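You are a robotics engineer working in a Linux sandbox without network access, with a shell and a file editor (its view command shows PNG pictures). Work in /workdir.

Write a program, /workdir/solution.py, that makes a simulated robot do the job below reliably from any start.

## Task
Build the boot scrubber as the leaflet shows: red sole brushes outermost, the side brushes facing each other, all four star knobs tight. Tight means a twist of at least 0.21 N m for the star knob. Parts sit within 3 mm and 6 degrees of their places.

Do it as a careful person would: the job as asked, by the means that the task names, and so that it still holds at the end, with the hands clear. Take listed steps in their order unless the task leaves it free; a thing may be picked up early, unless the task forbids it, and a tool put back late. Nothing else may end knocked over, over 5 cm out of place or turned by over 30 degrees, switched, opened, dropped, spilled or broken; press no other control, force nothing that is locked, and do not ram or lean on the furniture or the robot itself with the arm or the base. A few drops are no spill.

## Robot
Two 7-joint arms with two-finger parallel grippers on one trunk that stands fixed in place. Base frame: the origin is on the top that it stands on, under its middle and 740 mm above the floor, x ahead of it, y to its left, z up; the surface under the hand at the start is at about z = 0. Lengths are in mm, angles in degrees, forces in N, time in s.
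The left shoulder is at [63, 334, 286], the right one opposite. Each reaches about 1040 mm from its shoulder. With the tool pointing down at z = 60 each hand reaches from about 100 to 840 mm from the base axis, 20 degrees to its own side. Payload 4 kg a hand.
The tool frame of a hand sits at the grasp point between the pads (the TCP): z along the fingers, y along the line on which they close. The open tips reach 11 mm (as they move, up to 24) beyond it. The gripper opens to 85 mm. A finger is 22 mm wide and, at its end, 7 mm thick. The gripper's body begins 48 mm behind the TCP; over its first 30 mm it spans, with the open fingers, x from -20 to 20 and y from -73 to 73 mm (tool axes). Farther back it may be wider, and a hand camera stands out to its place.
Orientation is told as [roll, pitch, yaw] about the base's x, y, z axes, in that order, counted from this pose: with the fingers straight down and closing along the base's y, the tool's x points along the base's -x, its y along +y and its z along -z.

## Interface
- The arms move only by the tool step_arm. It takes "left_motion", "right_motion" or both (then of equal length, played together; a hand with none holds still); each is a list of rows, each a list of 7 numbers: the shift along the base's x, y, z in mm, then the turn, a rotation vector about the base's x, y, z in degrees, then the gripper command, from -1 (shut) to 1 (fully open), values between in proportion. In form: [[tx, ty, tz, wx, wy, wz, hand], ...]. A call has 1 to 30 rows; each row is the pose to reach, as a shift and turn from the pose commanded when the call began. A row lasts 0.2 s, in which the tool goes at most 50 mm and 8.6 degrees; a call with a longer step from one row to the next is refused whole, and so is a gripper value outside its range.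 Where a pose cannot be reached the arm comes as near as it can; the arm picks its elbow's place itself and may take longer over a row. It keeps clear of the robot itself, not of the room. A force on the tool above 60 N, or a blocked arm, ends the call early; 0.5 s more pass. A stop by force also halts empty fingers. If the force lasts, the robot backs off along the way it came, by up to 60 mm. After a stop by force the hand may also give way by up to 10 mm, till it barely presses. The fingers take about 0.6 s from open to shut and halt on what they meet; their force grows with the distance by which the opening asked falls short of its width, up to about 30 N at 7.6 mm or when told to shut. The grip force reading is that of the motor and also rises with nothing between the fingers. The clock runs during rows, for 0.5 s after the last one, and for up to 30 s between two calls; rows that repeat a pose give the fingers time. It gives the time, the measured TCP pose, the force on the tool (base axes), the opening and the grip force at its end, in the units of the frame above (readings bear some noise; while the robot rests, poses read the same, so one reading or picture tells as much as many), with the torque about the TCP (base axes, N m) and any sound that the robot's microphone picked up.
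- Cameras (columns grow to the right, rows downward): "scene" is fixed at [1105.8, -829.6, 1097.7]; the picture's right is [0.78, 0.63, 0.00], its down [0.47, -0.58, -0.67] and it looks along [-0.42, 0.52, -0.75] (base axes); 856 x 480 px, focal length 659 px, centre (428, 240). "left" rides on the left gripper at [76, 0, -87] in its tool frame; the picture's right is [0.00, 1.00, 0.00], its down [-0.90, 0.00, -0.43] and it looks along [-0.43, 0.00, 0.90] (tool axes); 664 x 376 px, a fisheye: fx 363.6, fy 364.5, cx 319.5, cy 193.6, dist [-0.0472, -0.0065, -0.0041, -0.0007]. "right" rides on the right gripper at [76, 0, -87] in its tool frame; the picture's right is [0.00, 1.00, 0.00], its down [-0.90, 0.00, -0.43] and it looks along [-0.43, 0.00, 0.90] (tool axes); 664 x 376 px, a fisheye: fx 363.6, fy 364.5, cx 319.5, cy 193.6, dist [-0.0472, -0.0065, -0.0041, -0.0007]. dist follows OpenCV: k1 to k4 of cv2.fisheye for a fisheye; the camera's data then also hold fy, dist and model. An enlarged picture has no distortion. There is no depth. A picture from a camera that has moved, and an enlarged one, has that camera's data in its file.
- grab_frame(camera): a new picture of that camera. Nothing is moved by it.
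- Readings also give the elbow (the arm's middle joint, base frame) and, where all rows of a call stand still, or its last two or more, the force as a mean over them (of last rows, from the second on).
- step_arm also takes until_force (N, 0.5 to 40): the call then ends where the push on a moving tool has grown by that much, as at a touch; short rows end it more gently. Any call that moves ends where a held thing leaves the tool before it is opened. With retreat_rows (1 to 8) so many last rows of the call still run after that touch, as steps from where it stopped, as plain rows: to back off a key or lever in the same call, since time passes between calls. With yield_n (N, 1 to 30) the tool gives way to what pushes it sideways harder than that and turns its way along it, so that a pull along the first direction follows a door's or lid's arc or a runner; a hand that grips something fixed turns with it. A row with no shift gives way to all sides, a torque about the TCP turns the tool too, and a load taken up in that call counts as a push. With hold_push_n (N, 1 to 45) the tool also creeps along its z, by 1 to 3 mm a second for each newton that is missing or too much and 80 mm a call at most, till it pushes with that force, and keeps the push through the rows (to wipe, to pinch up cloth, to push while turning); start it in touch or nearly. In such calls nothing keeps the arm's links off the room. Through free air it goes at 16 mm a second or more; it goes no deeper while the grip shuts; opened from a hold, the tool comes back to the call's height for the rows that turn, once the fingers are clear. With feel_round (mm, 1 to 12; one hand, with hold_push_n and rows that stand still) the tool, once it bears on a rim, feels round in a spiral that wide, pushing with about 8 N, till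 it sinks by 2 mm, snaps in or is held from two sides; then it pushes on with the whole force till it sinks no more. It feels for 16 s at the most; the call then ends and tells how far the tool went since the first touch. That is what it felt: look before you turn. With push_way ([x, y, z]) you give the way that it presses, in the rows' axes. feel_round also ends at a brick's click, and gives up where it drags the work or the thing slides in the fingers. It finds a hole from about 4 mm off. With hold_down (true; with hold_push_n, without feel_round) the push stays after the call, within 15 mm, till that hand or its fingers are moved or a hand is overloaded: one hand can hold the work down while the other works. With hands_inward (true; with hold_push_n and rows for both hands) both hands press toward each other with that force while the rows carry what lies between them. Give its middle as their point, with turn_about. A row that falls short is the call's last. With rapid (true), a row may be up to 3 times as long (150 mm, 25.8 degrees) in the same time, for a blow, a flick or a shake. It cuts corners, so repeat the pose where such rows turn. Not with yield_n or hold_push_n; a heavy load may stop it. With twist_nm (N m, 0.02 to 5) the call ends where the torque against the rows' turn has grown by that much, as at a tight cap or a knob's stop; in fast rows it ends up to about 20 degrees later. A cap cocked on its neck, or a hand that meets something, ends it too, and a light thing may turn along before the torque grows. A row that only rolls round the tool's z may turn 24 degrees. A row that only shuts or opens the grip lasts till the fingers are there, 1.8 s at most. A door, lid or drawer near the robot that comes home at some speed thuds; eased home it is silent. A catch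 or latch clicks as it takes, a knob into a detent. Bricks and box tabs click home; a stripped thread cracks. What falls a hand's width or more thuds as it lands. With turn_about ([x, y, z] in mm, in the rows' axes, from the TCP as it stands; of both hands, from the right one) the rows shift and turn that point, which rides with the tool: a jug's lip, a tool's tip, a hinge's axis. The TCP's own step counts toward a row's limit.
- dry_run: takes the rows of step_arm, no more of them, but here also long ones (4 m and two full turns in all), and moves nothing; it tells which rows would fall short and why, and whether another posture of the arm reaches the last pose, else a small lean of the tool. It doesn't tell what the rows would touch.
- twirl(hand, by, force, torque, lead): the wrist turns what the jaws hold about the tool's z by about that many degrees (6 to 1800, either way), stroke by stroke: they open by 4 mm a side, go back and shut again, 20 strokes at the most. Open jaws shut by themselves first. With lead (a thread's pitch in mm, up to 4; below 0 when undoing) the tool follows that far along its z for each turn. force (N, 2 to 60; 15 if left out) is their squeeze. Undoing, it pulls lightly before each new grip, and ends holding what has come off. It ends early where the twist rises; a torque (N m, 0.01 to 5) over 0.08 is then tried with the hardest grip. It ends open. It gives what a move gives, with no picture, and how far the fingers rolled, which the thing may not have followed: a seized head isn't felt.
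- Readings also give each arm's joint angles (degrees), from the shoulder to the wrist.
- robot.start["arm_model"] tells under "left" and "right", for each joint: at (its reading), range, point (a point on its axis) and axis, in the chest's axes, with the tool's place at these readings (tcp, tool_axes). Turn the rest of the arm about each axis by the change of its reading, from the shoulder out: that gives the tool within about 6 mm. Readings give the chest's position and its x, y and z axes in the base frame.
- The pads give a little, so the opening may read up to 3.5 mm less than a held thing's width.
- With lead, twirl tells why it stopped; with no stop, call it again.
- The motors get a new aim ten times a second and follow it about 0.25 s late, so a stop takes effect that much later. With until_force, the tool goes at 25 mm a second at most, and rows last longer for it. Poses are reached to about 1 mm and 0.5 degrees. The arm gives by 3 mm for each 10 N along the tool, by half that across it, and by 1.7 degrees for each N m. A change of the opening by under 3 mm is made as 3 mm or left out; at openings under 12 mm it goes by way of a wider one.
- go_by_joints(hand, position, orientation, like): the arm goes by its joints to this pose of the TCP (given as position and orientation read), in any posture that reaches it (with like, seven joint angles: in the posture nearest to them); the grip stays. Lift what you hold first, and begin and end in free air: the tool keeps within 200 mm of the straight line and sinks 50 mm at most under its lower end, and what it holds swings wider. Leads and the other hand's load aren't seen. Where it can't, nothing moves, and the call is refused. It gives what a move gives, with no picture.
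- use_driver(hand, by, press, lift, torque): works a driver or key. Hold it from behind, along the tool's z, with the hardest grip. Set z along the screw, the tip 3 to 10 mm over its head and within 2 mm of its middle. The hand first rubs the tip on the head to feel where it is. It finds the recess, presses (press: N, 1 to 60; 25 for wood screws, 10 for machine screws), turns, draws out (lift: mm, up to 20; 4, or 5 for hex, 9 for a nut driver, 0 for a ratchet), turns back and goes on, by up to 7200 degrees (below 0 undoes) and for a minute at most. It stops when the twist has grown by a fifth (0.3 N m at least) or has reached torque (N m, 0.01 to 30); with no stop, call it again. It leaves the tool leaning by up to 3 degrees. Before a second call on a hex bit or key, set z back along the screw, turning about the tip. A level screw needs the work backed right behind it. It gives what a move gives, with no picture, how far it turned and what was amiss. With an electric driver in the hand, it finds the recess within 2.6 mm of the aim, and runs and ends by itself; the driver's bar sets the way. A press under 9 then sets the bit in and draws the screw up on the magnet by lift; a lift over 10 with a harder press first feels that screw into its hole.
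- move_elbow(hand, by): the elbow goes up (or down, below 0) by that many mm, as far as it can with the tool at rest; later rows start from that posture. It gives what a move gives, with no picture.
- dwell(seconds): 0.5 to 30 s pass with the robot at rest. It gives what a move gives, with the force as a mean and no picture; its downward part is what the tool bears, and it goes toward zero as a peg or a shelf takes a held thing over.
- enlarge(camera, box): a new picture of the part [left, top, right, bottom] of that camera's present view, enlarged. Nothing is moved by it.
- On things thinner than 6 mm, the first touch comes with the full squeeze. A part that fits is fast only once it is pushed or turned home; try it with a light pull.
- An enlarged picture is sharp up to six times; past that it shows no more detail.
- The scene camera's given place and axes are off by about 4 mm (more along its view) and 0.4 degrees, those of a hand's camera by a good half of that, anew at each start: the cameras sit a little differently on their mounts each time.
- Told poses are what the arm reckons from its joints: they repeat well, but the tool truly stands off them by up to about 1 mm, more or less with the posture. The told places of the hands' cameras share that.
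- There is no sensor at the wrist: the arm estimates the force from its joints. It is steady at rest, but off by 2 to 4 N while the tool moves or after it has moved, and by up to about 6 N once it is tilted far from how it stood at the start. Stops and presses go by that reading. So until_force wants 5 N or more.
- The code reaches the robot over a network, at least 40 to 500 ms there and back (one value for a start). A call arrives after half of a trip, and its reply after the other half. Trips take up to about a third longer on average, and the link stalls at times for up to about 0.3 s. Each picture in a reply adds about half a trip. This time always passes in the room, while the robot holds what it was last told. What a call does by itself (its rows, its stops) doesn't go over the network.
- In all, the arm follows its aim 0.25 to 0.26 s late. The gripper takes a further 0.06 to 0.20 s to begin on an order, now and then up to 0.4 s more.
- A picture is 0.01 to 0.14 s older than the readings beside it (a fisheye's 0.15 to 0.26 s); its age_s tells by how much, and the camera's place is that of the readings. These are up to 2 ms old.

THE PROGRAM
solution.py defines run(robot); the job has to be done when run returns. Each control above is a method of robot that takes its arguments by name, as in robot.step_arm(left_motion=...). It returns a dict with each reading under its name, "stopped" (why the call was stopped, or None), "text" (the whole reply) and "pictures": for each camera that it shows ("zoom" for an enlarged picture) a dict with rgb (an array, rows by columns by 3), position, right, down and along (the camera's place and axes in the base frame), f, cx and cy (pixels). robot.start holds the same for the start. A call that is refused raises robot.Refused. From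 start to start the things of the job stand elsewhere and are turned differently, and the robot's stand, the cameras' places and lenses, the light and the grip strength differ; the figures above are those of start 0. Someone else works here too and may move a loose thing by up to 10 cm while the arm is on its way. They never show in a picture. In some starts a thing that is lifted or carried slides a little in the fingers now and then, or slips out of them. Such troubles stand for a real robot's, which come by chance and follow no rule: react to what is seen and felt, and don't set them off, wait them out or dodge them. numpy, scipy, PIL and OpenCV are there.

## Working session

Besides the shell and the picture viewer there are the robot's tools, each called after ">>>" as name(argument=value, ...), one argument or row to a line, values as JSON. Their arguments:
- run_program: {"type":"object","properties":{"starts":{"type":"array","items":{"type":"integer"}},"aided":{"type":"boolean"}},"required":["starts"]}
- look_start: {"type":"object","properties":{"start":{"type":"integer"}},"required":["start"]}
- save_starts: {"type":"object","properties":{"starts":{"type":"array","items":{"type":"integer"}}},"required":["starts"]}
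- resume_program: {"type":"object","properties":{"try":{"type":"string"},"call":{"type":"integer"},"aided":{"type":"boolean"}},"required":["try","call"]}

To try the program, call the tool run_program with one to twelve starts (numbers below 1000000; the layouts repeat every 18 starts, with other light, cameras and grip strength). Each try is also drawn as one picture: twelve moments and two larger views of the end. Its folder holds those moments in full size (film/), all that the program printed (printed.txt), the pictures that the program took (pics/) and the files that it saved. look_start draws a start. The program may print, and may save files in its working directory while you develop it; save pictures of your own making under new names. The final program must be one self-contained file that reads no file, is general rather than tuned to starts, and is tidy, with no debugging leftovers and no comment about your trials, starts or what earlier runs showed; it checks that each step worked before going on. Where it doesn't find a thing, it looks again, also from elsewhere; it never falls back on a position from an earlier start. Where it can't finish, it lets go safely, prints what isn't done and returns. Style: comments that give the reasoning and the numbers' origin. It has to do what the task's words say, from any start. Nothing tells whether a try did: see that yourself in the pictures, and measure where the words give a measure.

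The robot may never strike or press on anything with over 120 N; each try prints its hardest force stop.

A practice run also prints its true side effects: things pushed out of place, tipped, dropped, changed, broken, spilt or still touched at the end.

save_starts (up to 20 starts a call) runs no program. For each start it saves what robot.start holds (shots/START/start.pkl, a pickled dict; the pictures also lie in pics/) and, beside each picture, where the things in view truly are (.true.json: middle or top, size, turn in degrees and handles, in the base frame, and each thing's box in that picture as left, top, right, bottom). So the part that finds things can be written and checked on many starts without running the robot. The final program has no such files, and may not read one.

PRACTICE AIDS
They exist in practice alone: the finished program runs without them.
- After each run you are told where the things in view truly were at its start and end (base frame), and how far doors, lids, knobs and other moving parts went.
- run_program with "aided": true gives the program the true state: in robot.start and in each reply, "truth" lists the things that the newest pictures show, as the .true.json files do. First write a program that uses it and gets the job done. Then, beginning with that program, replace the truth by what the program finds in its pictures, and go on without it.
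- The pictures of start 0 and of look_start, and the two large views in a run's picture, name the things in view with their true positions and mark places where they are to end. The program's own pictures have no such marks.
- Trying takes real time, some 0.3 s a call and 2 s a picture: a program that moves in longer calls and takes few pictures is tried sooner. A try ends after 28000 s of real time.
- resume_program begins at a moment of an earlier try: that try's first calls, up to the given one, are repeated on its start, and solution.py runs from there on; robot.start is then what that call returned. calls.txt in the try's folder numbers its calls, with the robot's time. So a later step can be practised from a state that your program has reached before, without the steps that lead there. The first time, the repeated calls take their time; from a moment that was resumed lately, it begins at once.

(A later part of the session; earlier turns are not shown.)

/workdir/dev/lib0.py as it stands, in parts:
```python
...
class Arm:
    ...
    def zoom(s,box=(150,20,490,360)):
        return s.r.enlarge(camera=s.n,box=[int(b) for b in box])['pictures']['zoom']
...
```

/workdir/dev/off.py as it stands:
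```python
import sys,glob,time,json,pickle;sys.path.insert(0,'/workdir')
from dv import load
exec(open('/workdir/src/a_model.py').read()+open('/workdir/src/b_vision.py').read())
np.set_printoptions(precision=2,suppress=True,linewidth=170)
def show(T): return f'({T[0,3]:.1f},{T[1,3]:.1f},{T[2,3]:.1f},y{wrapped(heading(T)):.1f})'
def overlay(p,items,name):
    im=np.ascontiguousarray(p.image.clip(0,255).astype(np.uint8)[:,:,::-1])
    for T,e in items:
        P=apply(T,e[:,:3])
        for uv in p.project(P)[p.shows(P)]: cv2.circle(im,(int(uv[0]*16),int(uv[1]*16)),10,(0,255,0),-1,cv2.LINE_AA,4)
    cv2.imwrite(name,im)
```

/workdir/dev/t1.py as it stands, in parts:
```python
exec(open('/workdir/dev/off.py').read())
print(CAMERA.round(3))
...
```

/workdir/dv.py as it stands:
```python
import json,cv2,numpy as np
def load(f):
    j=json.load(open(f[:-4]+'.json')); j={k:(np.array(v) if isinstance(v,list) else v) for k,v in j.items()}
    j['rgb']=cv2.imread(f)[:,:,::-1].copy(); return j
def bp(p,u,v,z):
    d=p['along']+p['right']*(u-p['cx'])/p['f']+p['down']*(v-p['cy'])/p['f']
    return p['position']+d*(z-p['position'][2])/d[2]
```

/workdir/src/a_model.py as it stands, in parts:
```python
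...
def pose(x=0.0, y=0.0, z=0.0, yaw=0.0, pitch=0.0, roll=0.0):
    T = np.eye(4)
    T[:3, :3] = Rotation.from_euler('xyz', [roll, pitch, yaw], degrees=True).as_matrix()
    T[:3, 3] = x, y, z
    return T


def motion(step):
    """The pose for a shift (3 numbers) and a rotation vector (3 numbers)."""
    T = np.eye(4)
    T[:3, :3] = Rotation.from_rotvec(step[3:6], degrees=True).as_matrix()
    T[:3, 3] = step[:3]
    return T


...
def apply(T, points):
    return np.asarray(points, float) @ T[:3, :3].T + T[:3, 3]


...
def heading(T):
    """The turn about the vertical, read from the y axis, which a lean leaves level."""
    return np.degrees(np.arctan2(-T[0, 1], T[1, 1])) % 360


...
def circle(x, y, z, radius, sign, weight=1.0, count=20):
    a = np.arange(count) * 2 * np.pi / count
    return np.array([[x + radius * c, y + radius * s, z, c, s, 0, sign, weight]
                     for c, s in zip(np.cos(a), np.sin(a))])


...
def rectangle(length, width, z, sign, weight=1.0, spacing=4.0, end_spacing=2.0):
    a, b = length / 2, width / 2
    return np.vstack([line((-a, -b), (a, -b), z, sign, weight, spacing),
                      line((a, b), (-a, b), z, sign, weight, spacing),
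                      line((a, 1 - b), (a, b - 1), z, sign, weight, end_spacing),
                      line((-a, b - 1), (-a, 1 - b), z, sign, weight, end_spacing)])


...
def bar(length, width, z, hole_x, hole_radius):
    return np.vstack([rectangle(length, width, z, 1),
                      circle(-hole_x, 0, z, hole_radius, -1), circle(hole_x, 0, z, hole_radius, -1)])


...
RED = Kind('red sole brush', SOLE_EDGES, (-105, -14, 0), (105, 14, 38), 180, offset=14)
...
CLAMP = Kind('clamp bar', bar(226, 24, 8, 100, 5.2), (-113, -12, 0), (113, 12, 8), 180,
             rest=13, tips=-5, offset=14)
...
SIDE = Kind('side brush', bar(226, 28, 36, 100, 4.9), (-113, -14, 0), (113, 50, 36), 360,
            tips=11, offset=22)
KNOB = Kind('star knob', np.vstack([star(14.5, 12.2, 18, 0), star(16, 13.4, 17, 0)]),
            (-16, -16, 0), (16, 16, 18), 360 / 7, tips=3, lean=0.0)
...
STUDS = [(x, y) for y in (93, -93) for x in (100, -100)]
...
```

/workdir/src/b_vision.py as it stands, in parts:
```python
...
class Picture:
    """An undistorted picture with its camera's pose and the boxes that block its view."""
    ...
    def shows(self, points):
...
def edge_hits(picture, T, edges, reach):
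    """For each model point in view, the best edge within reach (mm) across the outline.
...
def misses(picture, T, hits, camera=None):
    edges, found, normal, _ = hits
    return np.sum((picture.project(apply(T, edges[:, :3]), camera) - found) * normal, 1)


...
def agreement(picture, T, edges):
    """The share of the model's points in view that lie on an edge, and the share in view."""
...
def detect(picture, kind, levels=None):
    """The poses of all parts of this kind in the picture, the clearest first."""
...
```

View /workdir/pics/a.png

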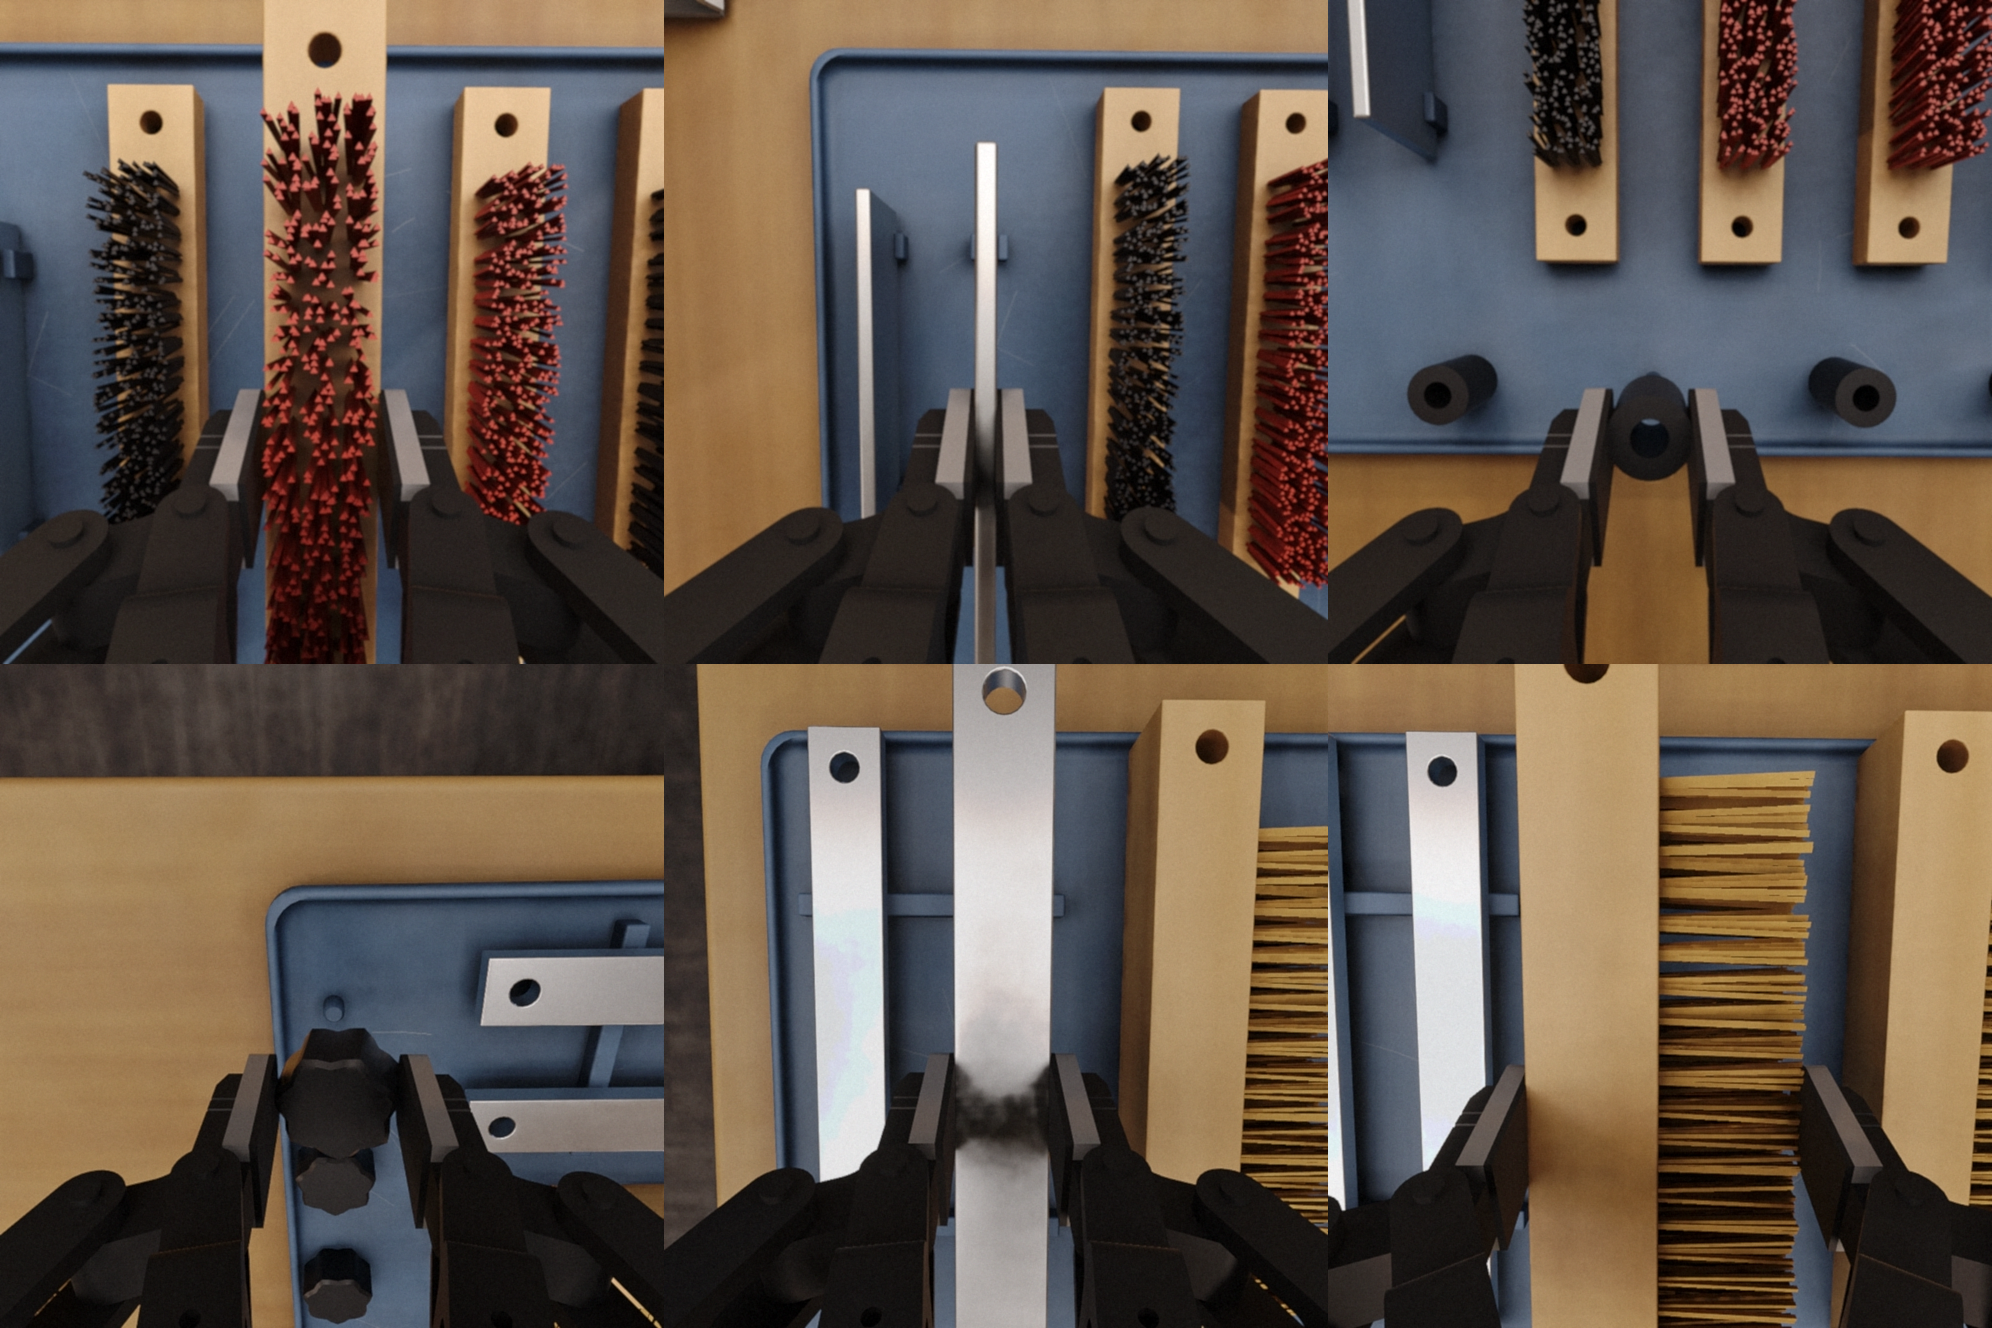

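View /workdir/pics/b.png

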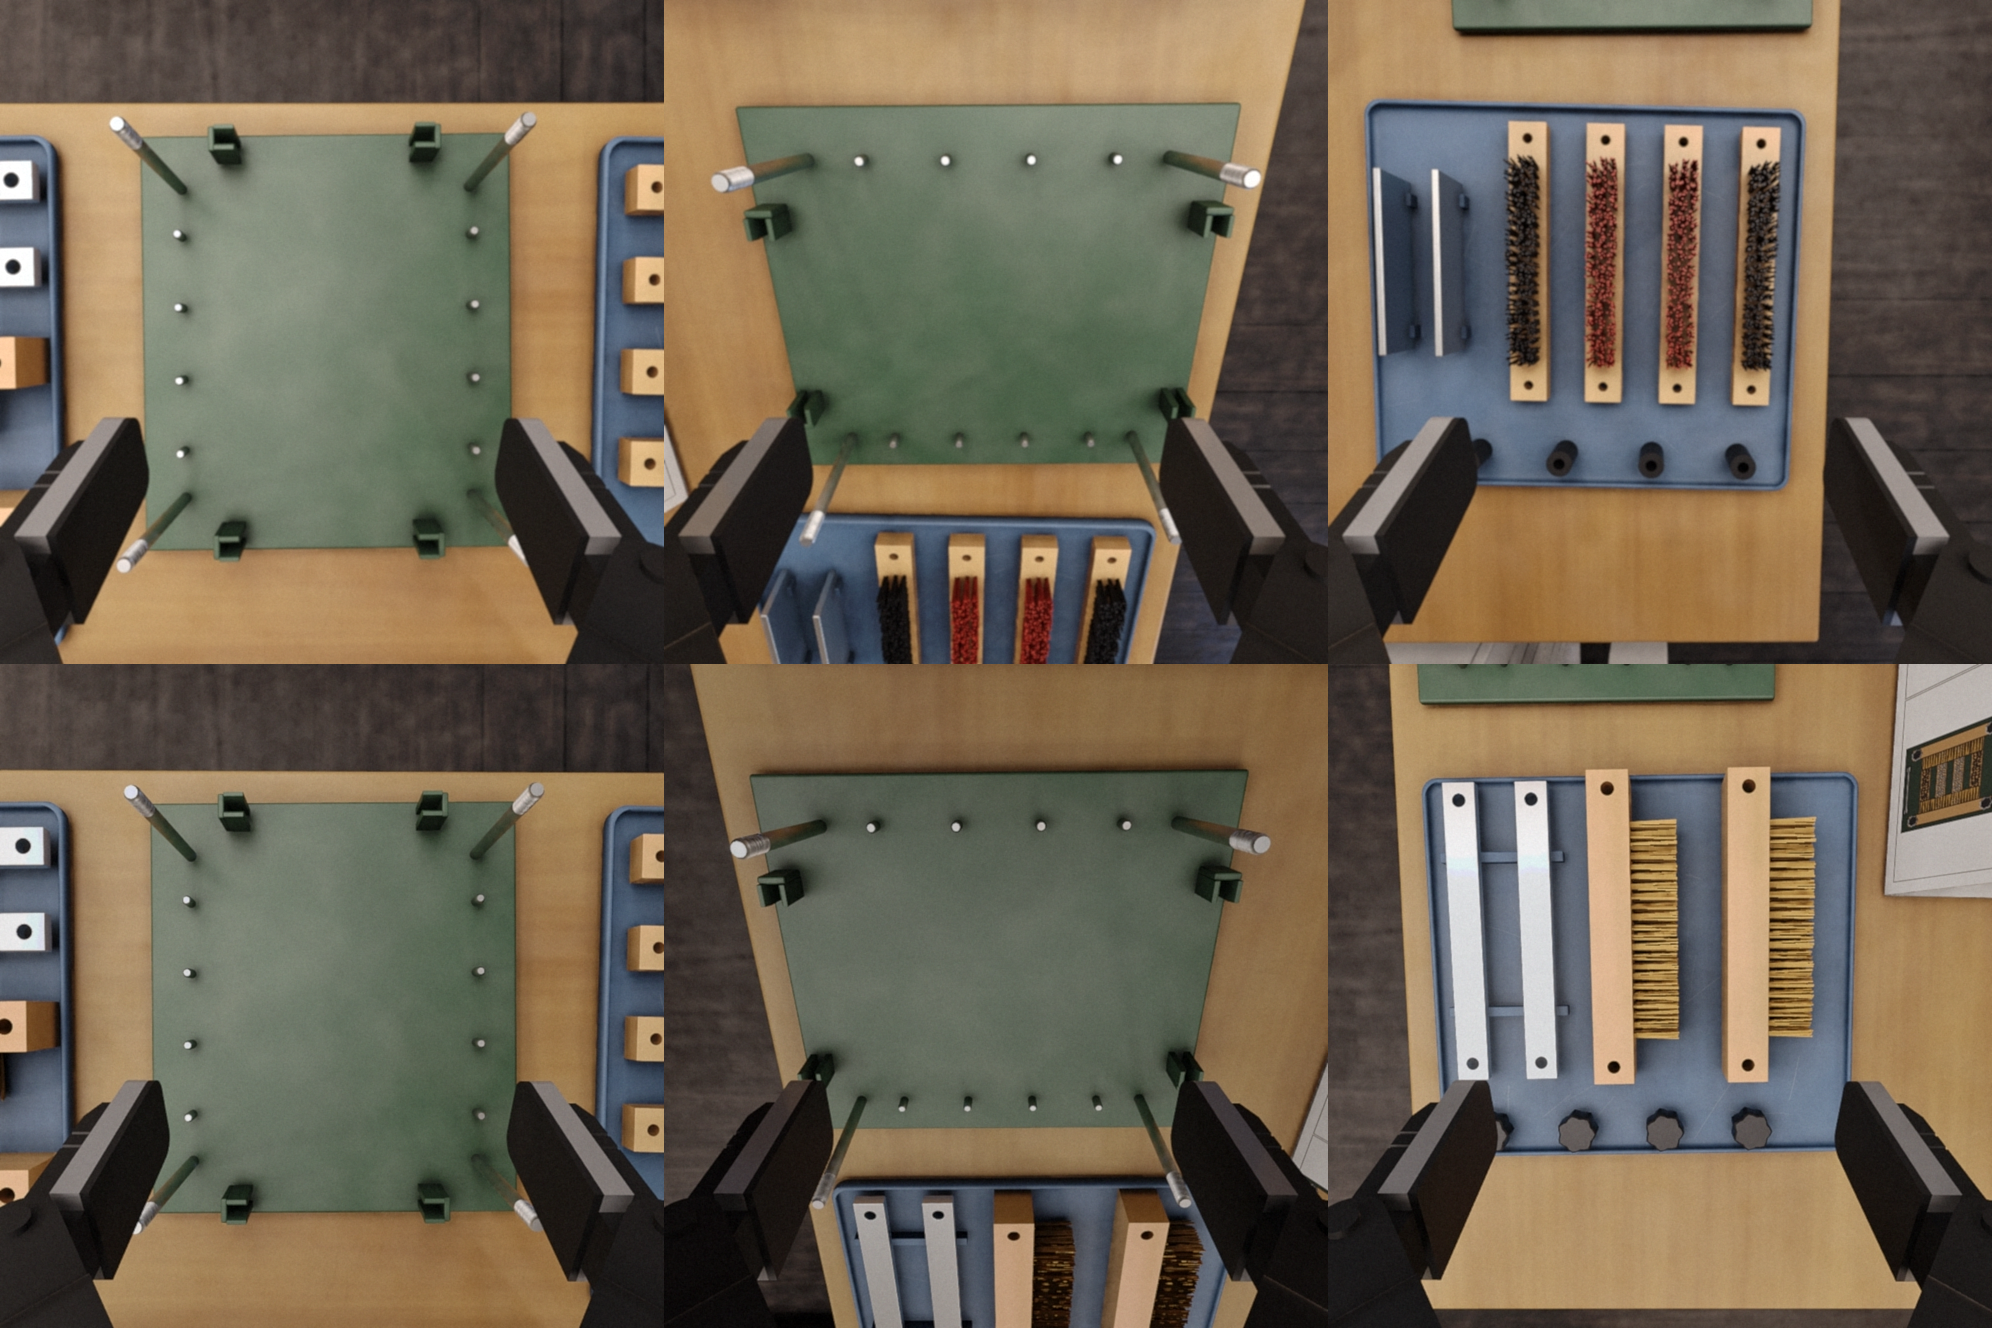

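```bash
cd /workdir && cat > dev/t2.py <<'EOF'
exec(open('/workdir/dev/off.py').read())
Z=sorted(glob.glob(f'/workdir/runs/004_start3/pics/*zoom.png'))
p=Picture(load(Z[15]),opening=85)
items=[]
for k in (SIDE,KNOB):
    for T in detect(p,k):
        print(k.name,show(T),agreement(p,T,k.edges)); items.append((T,k.edges))
        h=edge_hits(p,T,k.edges,0.6)
        if k is SIDE: print(np.c_[h[0][:,:2],h[3],misses(p,T,h)][::6].T)
overlay(p,items,'/tmp/o.png')
im=cv2.imread('/tmp/o.png')[80:520,120:520];cv2.imwrite('pics/a.png',cv2.resize(im,None,fx=3,fy=3,interpolation=cv2.INTER_CUBIC))
EOF
python3 dev/t2.py
```

```text
side brush (453.7,332.7,5.4,y90.8) (np.float64(0.5898876404494382), 1.0)
[[-110.98  -86.77  -62.55  -38.34  -14.12   10.09   34.3    58.52   82.73  106.95   94.84   70.62   46.41   22.2    -2.02  -26.23  -50.45  -74.66  -98.88  113.
   113.   -113.   -113.    -95.1  -101.51 -103.96  -96.04  101.51   95.1   101.51]
 [ -14.    -14.    -14.    -14.    -14.    -14.    -14.    -14.    -14.    -14.     14.     14.     14.     14.     14.     14.     14.     14.     14.     -8.
     4.     10.     -2.      0.      4.66   -2.88   -2.88    4.66    0.     -4.66]
 [   0.      0.      0.      0.      0.      0.      0.      0.      0.      0.      1.      1.      1.      1.      1.      1.      1.      1.      1.      1.
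     1.      1.      1.      1.      1.      1.      1.      1.      1.      1.  ]
 [   0.78    2.5     2.5     2.16    2.25    2.5     2.5     2.5     2.5     2.5    -0.21   -0.03    0.07   -0.4     0.17    0.01   -0.06    0.08   -0.37    0.01
    -0.04    0.09    0.22    0.85    1.51   -0.4    -0.15    1.78    0.7    -0.6 ]]
side brush (555.5,334.0,5.0,y90.8) (np.float64(0.5786516853932584), 1.0)
[[-110.98  -86.77  -62.55  -38.34  -14.12   10.09   34.3    58.52   82.73  106.95   94.84   70.62   46.41   22.2    -2.02  -26.23  -50.45  -74.66  -98.88  113.
   113.   -113.   -113.    -95.1  -101.51 -103.96  -96.04  101.51   95.1   101.51]
 [ -14.    -14.    -14.    -14.    -14.    -14.    -14.    -14.    -14.    -14.     14.     14.     14.     14.     14.     14.     14.     14.     14.     -8.
     4.     10.     -2.      0.      4.66   -2.88   -2.88    4.66    0.     -4.66]
 [   1.      1.      1.      1.      1.      1.      1.      1.      1.      1.      1.      1.      1.      0.      1.      1.      1.      1.      0.      1.
     1.      1.      1.      1.      1.      1.      1.      1.      1.      1.  ]
 [   0.02   -0.05    0.04   -0.01   -0.04   -0.05   -0.01   -0.09   -0.03    0.04   -2.68   -2.64   -2.45    2.97   -2.17   -2.52   -2.69   -2.71    2.5     0.01
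    -0.01    0.07    0.03    0.7    -0.92    1.16    1.43   -0.52    0.76    1.79]]
side brush (551.9,388.6,26.6,y90.8) (np.float64(0.5488111685755794), 0.9157303370786517)
[[-110.98  -86.77  -62.55  -38.34  -14.12   10.09   34.3    58.52   82.73  106.95   86.77   62.55   38.34   14.12  -10.09  -34.3   -58.52  -82.73 -106.95 -113.
  -113.    -97.12 -104.66 -100.    104.66   97.12   97.12  104.66]
 [ -14.    -14.    -14.    -14.    -14.    -14.    -14.    -14.    -14.    -14.     14.     14.     14.     14.     14.     14.     14.     14.     14.      4.
    -8.      3.96    1.51   -4.9     1.51    3.96   -3.96   -1.51]
 [   1.      1.      1.      1.      1.      1.      1.      0.      1.      0.      0.      0.      1.      1.      1.      1.      1.      1.      1.      0.
     0.      0.      0.      0.      1.      1.      1.      1.  ]
 [   0.08   -0.06   -0.11   -0.14   -0.04   -0.15   -0.12    0.74    2.67   -0.85   -0.71    1.11   -0.16   -0.36    0.01    0.01   -0.46    0.02   -0.2    -0.86
    -1.54    0.34   -2.14    1.27    0.88    2.05    0.12    0.99]]
side brush (553.1,290.6,26.9,y90.7) (np.float64(0.5008155121101757), 1.0)
[[-110.98  -86.77  -62.55  -38.34  -14.12   10.09   34.3    58.52   82.73  106.95   94.84   70.62   46.41   22.2    -2.02  -26.23  -50.45  -74.66  -98.88  113.
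   113.   -113.   -113.    -95.1  -101.51 -103.96  -96.04  101.51   95.1   101.51]
 [ -14.    -14.    -14.    -14.    -14.    -14.    -14.    -14.    -14.    -14.     14.     14.     14.     14.     14.     14.     14.     14.     14.     -8.
     4.     10.     -2.      0.      4.66   -2.88   -2.88    4.66    0.     -4.66]
 [   0.      0.      0.09    1.      1.      1.      1.      1.      1.      1.      1.      1.      1.      1.      1.      1.      1.      0.      0.      0.
     0.      0.      0.      0.      0.      1.      0.      0.      0.      0.  ]
 [  -1.26    2.01    0.12   -0.03    0.04   -0.03   -0.09   -0.06    0.     -0.      0.     -0.43   -0.17    0.14   -0.19    0.26   -0.36    1.06    1.91   -1.29
    -1.48    2.25    2.25   -1.17    2.5    -1.51   -2.69    1.05    1.16    1.53]]
star knob (516.0,491.4,5.1,y27.3) (np.float64(0.6224489795918368), 1.0)
star knob (444.7,491.7,5.1,y24.3) (np.float64(0.6020408163265306), 1.0)
star knob (585.9,493.6,5.2,y24.5) (np.float64(0.5612244897959183), 1.0)
```

View /workdir/pics/a.png

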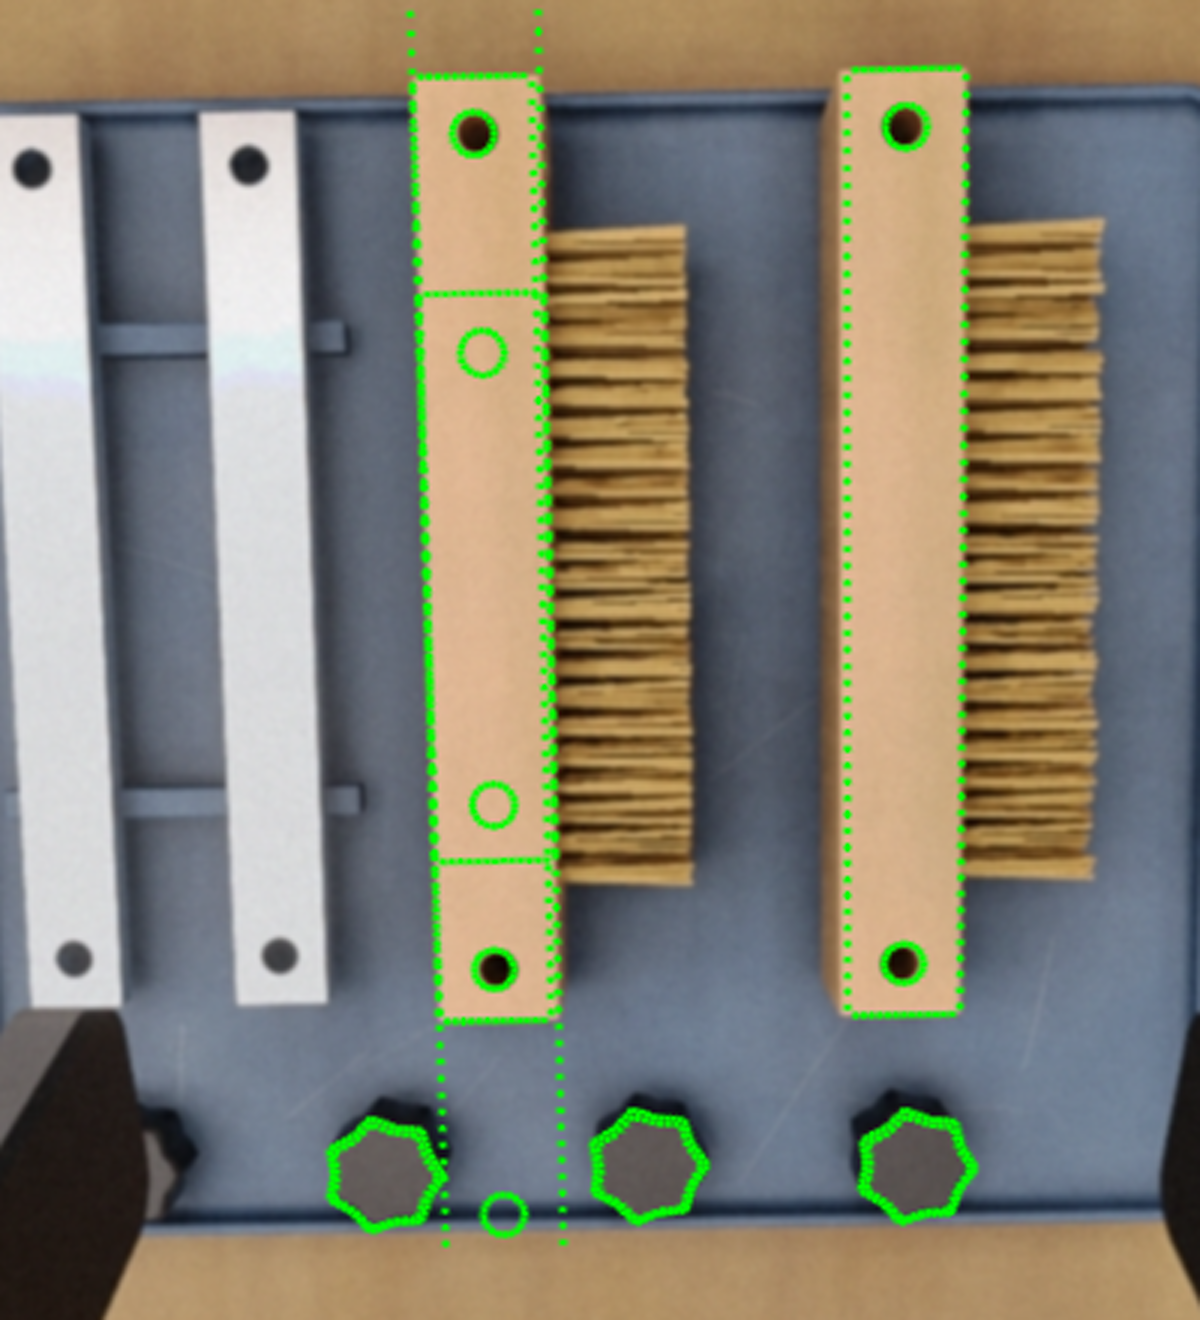

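```bash
cd /workdir && cat > dev/t3.py <<'EOF'
exec(open('/workdir/dev/off.py').read())
from scipy.optimize import least_squares
CORR={'3R':[1.69,1.28,2.71,-.05,.18,-.13],'3L':[-1.5,.67,.85,0,-.1,-.11],'0R':[3.01,-1.64,1.09,-.08,-.35,.04],'0L':[.3,0,-.42,-.23,.45,.17],'6R':[-.78,.57,-1.53,.03,.12,-.39],'6L':[-3.13,.53,6.8,0,.17,-.16]}
def dims(p,T,g,top):
    x=np.r_[np.zeros(3),g]
    def model(g): 
        e=bar(*g0[:2],top,*g0[2:]).copy()
        n=len(rectangle(*g0[:2],top,1))
        e[:n,0]*=g[0]/g0[0];e[:n,1]*=g[1]/g0[1]
        e[n:]=np.vstack([circle(-g[2],0,top,g[3],-1),circle(g[2],0,top,g[3],-1)])
        return e
    g0=list(g)
    for span in (3,2,1,.8):
        W=T@pose(x[0],x[1],0,x[2]);e=model(x[3:]);seen=p.shows(apply(W,e[:,:3]));h=edge_hits(p,W,e,span)
        x=least_squares(lambda x:np.r_[h[3]*misses(p,T@pose(x[0],x[1],0,x[2]),(model(x[3:])[seen],*h[1:])),(x[3:]-g0)*0.02],x,loss='cauchy',f_scale=span).x
    return x
for s in '036':
    Z=sorted(glob.glob(f'/workdir/runs/004_start{s}/pics/*zoom.png'))
    for i,h,ks in ((15,'L',((SIDE,(226,30,100,5.2)),(CLAMP,(226,24,100,5.2)))),(6,'R',((RED,(210,28,93,3.9)),))):
        p=Picture(load(Z[i]),motion(CORR[s+h]),85)
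        for k,g in ks:
            for T in detect(p,k)[:2]:
                z=T[2,3];T=pose(T[0,3],T[1,3],k.rest,heading(T))
                print(s,k.name,show(T),round(z,1),dims(p,T,g,k.top))
Z=sorted(glob.glob(f'/workdir/runs/005_start3/pics/*zoom.png'))
p=Picture(load(Z[15-15+28]),motion(CORR['3L']),85);print(dims(p,pose(555,333,5,90.8),(226,30,100,5.2),36))
p=Picture(load(Z[29]),motion(CORR['3L']),64);print(dims(p,pose(555,333,5,90.8),(226,30,100,5.2),36))
EOF
python3 dev/t3.py; cat shots/3/pics/000_scene.true.json | head -c 2500
```

```text
0 side brush (679.1,211.7,5.0,y-90.0) 24.2 [  0.    -0.74   1.51 226.    30.   100.     5.2 ]
0 side brush (544.1,209.6,5.0,y90.0) 4.0 [ -0.02   0.73   0.01 225.18  29.75  99.75   4.62]
0 clamp bar (602.6,209.6,13.0,y90.0) 11.0 [  0.09   0.49   0.01 225.08  23.78  99.68   4.71]
0 clamp bar (656.4,210.0,13.0,y90.0) 11.9 [ -0.28   0.42   0.   224.74  23.76  99.65   4.71]
0 red sole brush (588.6,-332.5,5.0,y90.3) 4.1 [ -0.01   0.04   0.   209.38  28.    92.78   3.37]
0 red sole brush (530.6,-332.9,5.0,y90.3) 4.1 [  0.03  -0.08  -0.01 209.4   28.21  92.72   3.38]
3 side brush (455.9,333.3,5.0,y90.9) 4.4 [  0.02  -1.05  -0.04 225.52  30.    99.9    4.54]
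3 side brush (557.8,334.8,5.0,y90.9) 4.3 [  0.     1.    -0.02 225.5   29.92  99.88   4.55]
3 clamp bar (669.6,336.9,13.0,y90.8) 12.8 [ -0.42   0.08   0.02 225.18  23.83  99.78   4.65]
3 clamp bar (616.0,335.6,13.0,y90.8) 11.5 [  0.08   0.36  -0.   225.25  23.85  99.78   4.64]
3 red sole brush (607.9,-259.3,5.0,y88.8) 4.7 [  0.05   0.02  -0.02 209.72  28.18  92.83   3.28]
3 red sole brush (550.1,-258.1,5.0,y88.8) 4.9 [  0.08   0.04  -0.01 209.79  28.41  92.78   3.3 ]
6 side brush (501.4,268.0,5.0,y88.3) 3.8 [  0.05   1.    -0.   225.2   29.84  99.76   4.6 ]
6 side brush (400.1,271.0,5.0,y88.4) 4.1 [  0.04  -0.55  -0.1  225.31  29.87  99.79   4.61]
6 clamp bar (559.6,266.2,13.0,y88.2) 11.1 [  0.09   0.47   0.01 224.94  23.77  99.66   4.68]
6 clamp bar (613.9,264.3,13.0,y88.2) 10.4 [  0.34   1.     0.02 224.87  23.73  99.64   4.69]
6 red sole brush (552.0,-283.3,5.0,y94.0) 4.4 [ -0.02   0.03   0.01 209.67  27.92  92.93   3.62]
6 red sole brush (494.1,-287.3,5.0,y94.0) 4.4 [ -0.02  -0.04   0.   209.63  28.11  92.91   3.59]
[ -2.49  -0.19  -0.04 225.67  29.81 100.05   4.8 ]
[-988.4    -5.93    0.26  226.     30.    100.      5.2 ]
{"time_s": 0.0, "things": [{"name": "scrubber plate", "centre": [570.0, 40.0, 53.0], "size": [240.0, 270.0, 105.0], "yaw": 91.0, "tilt": 0, "foot_top_z": [0.0, 105.0], "box": [372, 167, 567, 332]}, {"name": "red sole brush", "centre": [607.0, -259.0, 24.0], "size": [210.0, 28.0, 38.0], "yaw": 89.0, "tilt": 0, "foot_top_z": [5.0, 43.0], "box": [278, 310, 402, 393]}, {"name": "black sole brush", "centre": [665.0, -260.0, 24.0], "size": [210.0, 28.0, 38.0], "yaw": 89.0, "tilt": 0, "foot_top_z": [5.0, 43.0], "box": [297, 331, 424, 420]}, {"name": "black sole brush", "centre": [491.0, -257.0, 24.0], "size": [210.0, 28.0, 38.0], "yaw": 89.0, "tilt": 0, "foot_top_z":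 [5.0, 43.0], "box": [243, 270, 363, 344]}, {"name": "red sole brush", "centre": [549.0, -258.0, 24.0], "size": [210.0, 28.0, 38.0], "yaw": 89.0, "tilt": 0, "foot_top_z": [5.0, 43.0], "box": [260, 289, 382, 368]}, {"name": "scraper bar", "centre": [435.0, -259.0, 27.0], "size": [130.0, 5.0, 44.0], "yaw": 89.0, "tilt": 0, "foot_top_z": [5.0, 49.0], "box": [249, 256, 321, 308]}, {"name": "clamp bar", "centre": [670.0, 336.0, 17.0], "size": [226.0, 24.0, 8.0], "yaw": 91.0, "tilt": 0, "foot_top_z": [13.0, 21.0], "box": [572, 185, 652, 241]}, {"name": "side brush", "centre": [540.0, 334.0, 23.0], "size": [226.0, 64.0, 36.0], "yaw": 91.0, "tilt": 0, "foot_top_z": [5.0, 41.0], "box": [524, 153, 610, 216]}, {"name": "scraper bar", "centre": [395.0, -258.0, 27.0], "size": [130.0, 5.0, 44.0], "yaw": 89.0, "tilt": 0, "foot_top_z": [5.0, 49.0], "box": [238, 244, 309, 295]}, {"name": "clamp bar", "centre": [616.0, 335.0, 17.0], "size": [226.0, 24.0, 8.0], "yaw": 91.0, "tilt": 0, "foot_top_z": [13.0, 21.0], "box": [551, 173, 630, 227]}, {"name": "side brush", "centre": [440.0, 333.0, 23.0], "size": [226.0, 64.0, 36.0], "yaw": 91.0, "tilt": 0, "foot_top_z": [5.0, 41.0], "box": [490, 134, 573, 192]}, {"name": "spacer sleeve", "centre": [655.0, -410.0, 20.0], "size": [20.0, 20.0, 30.0], "yaw": 89.0, "tilt": 0, "foot_top_z": [5.0, 35.0], "box": [261, 410, 280, 434]}, {"name": "spacer sleeve", "centre": [585.0, -409.0, 20.0], "size": [20.0, 20.0, 30.0], "yaw": 89.0, "tilt": 0, "foot_top_z": [5.0, 35.0], "box": [239, 377, 257, 401]}, {"name": "spacer sleeve", "centre": [515.0, -407.0, 20.0], "size": [20.0, 20.0, 30.0], "yaw": 89.0, "tilt": 0, "foot_top_z": [5.0, 35.0], "box": [219, 347, 237, 370]}, {"name": "spacer sleeve", "centre": [445.0, -406.0, 20.0], "size": [20.0, 20.0, 30.0], "yaw":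 89.0, "tilt": 0, "foot_top_z":
```

```bash
cd /workdir && cat > dev/t4.py <<'EOF'
exec(open('/workdir/dev/off.py').read())
for s in range(18):
    t=json.load(open(f'/workdir/shots/{s}/pics/000_scene.true.json'))['things']
    d=pickle.load(open(f'/workdir/shots/{s}/start.pkl','rb'))
    g=lambda n:[x for x in t if n in x['name']]
    P=g('plate')[0];T=pose(*P['centre'][:2],0,P['yaw']-90)
    ch=np.array(d['chest position']) if 'chest position' in d else None
    out=[]
    for x,y in STUDS:
        w=apply(T,[x,y,125+309.5]);out.append([int(np.linalg.norm(w-[60,330*k,286])) for k in (1,-1)])
    print(s,P['centre'][:2],P['yaw']-90,out,'knob',[k['centre'] for k in g('knob')],'sl',[k['centre'][:2] for k in g('sleeve')][::3],ch, sorted(set(x['name'] for x in t))[8:])
print(d.keys());print(d['arm_model']['left']['range'],d['arm_model']['left']['point'])
EOF
python3 dev/t4.py
```

```text
0 [537.0, -67.0] 1.0 [[666, 693], [506, 537], [771, 621], [638, 440]] knob [[648.0, 368.0, 14.0]] sl [[641.0, -480.0], [431.0, -482.0]] [  0.1  -0.1 285.7] []
1 [496.0, -4.0] 2.0 [[601, 695], [438, 552], [701, 607], [567, 435]] knob [[598.0, 418.0, 14.0]] sl [[588.0, -430.0], [378.0, -427.0]] [ -0.2   0.  285.9] []
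2 [615.0, -12.0] 2.0 [[712, 786], [538, 626], [800, 712], [651, 530]] knob [[692.0, 446.0, 14.0]] sl [[702.0, -463.0], [493.0, -449.0]] [ -0.1  -0.  285.8] []
3 [570.0, 40.0] 1.0 [[655, 779], [477, 633], [735, 688], [582, 516]] knob [[657.0, 494.0, 14.0]] sl [[655.0, -410.0], [445.0, -406.0]] [ -0.    0.  285.7] []
4 [491.0, -10.0] 5.0 [[593, 687], [438, 538], [701, 606], [576, 430]] knob [[606.0, 432.0, 14.0]] sl [[594.0, -432.0], [384.0, -436.0]] [ -0.   -0.2 286. ] []
5 [458.0, 45.0] 0.0 [[554, 699], [384, 574], [642, 591], [503, 436]] knob [[598.0, 468.0, 14.0]] sl [[610.0, -388.0], [400.0, -382.0]] [  0.    0.1 285.7] []
6 [465.0, -6.0] -4.0 [[588, 671], [418, 546], [678, 566], [537, 409]] knob [[609.0, 421.0, 14.0]] sl [[612.0, -430.0], [403.0, -444.0]] [ -0.1  -0.1 286. ] []
7 [516.0, -10.0] -6.0 [[638, 709], [460, 578], [718, 605], [566, 446]] knob [[606.0, 439.0, 14.0]] sl [[618.0, -440.0], [408.0, -443.0]] [ -0.2   0.1 285.9] []
8 [513.0, -13.0] -182.0 [[575, 442], [719, 610], [458, 565], [629, 704]] knob [[598.0, 418.0, 14.0]] sl [[595.0, -437.0], [385.0, -429.0]] [ -0.   -0.  285.6] []
9 [466.0, -17.0] -2.0 [[589, 665], [424, 534], [686, 567], [551, 404]] knob [[587.0, 440.0, 14.0]] sl [[609.0, -434.0], [399.0, -443.0]] [ -0.1  -0.  285.8] []
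10 [511.0, -23.0] 1.0 [[624, 696], [461, 550], [724, 611], [588, 437]] knob [[620.0, 421.0, 14.0]] sl [[592.0, -454.0], [382.0, -443.0]] [  0.   -0.  285.7] []
11 [513.0, 34.0] 2.0 [[603, 732], [432, 591], [692, 637], [550, 469]] knob [[607.0, 482.0, 14.0]] sl [[609.0, -388.0], [399.0, -388.0]] [  0.   -0.2 285.8] []
12 [524.0, -17.0] 0.0 [[636, 710], [468, 565], [730, 623], [590, 450]] knob [[588.0, 449.0, 14.0]] sl [[594.0, -441.0], [384.0, -444.0]] [ -0.1   0.  285.7] []
13 [570.0, -53.0] -1.0 [[693, 729], [524, 574], [787, 652], [643, 472]] knob [[656.0, 396.0, 14.0]] sl [[670.0, -465.0], [460.0, -471.0]] [  0.   -0.3 285.7] []
14 [504.0, 50.0] -1.0 [[596, 736], [419, 605], [675, 630], [526, 471]] knob [[602.0, 487.0, 14.0]] sl [[612.0, -403.0], [402.0, -411.0]] [ -0.    0.2 285.9] []
15 [559.0, -12.0] -2.0 [[669, 742], [494, 596], [754, 652], [604, 480]] knob [[648.0, 418.0, 14.0]] sl [[636.0, -437.0], [426.0, -428.0]] [  0.2  -0.1 285.7] []
16 [513.0, -9.0] -5.0 [[633, 707], [457, 575], [715, 605], [565, 444]] knob [[603.0, 422.0, 14.0]] sl [[604.0, -464.0], [394.0, -453.0]] [ -0.    0.1 285.8] []
17 [576.0, -8.0] -4.0 [[687, 758], [507, 615], [764, 665], [607, 495]] knob [[702.0, 432.0, 14.0]] sl [[705.0, -437.0], [495.0, -439.0]] [  0.1   0.1 285.8] []
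dict_keys(['stopped', 'text', 'clock', 'left_position', 'left_orientation', 'left_ft_force', 'left_torque', 'left_width', 'left_gripper_force', 'left_joint angles', 'left_elbow', 'right_position', 'right_orientation', 'right_ft_force', 'right_torque', 'right_width', 'right_gripper_force', 'right_joint angles', 'right_elbow', 'chest position', 'chest axes', 'pictures', 'arm_model'])
[[-175.0, 175.0], [-126.0, 126.0], [-175.0, 175.0], [2.0, 145.0], [-175.0, 175.0], [-117.0, 117.0], [-175.0, 175.0]] [[60.0, 330.0, -128.3], [61.8, 335.1, 0.0], [139.2, 314.2, 194.7], [210.5, 282.3, 390.1], [369.8, 147.8, 386.6], [452.6, 81.8, 384.4], [452.5, 81.6, 217.0]]
```

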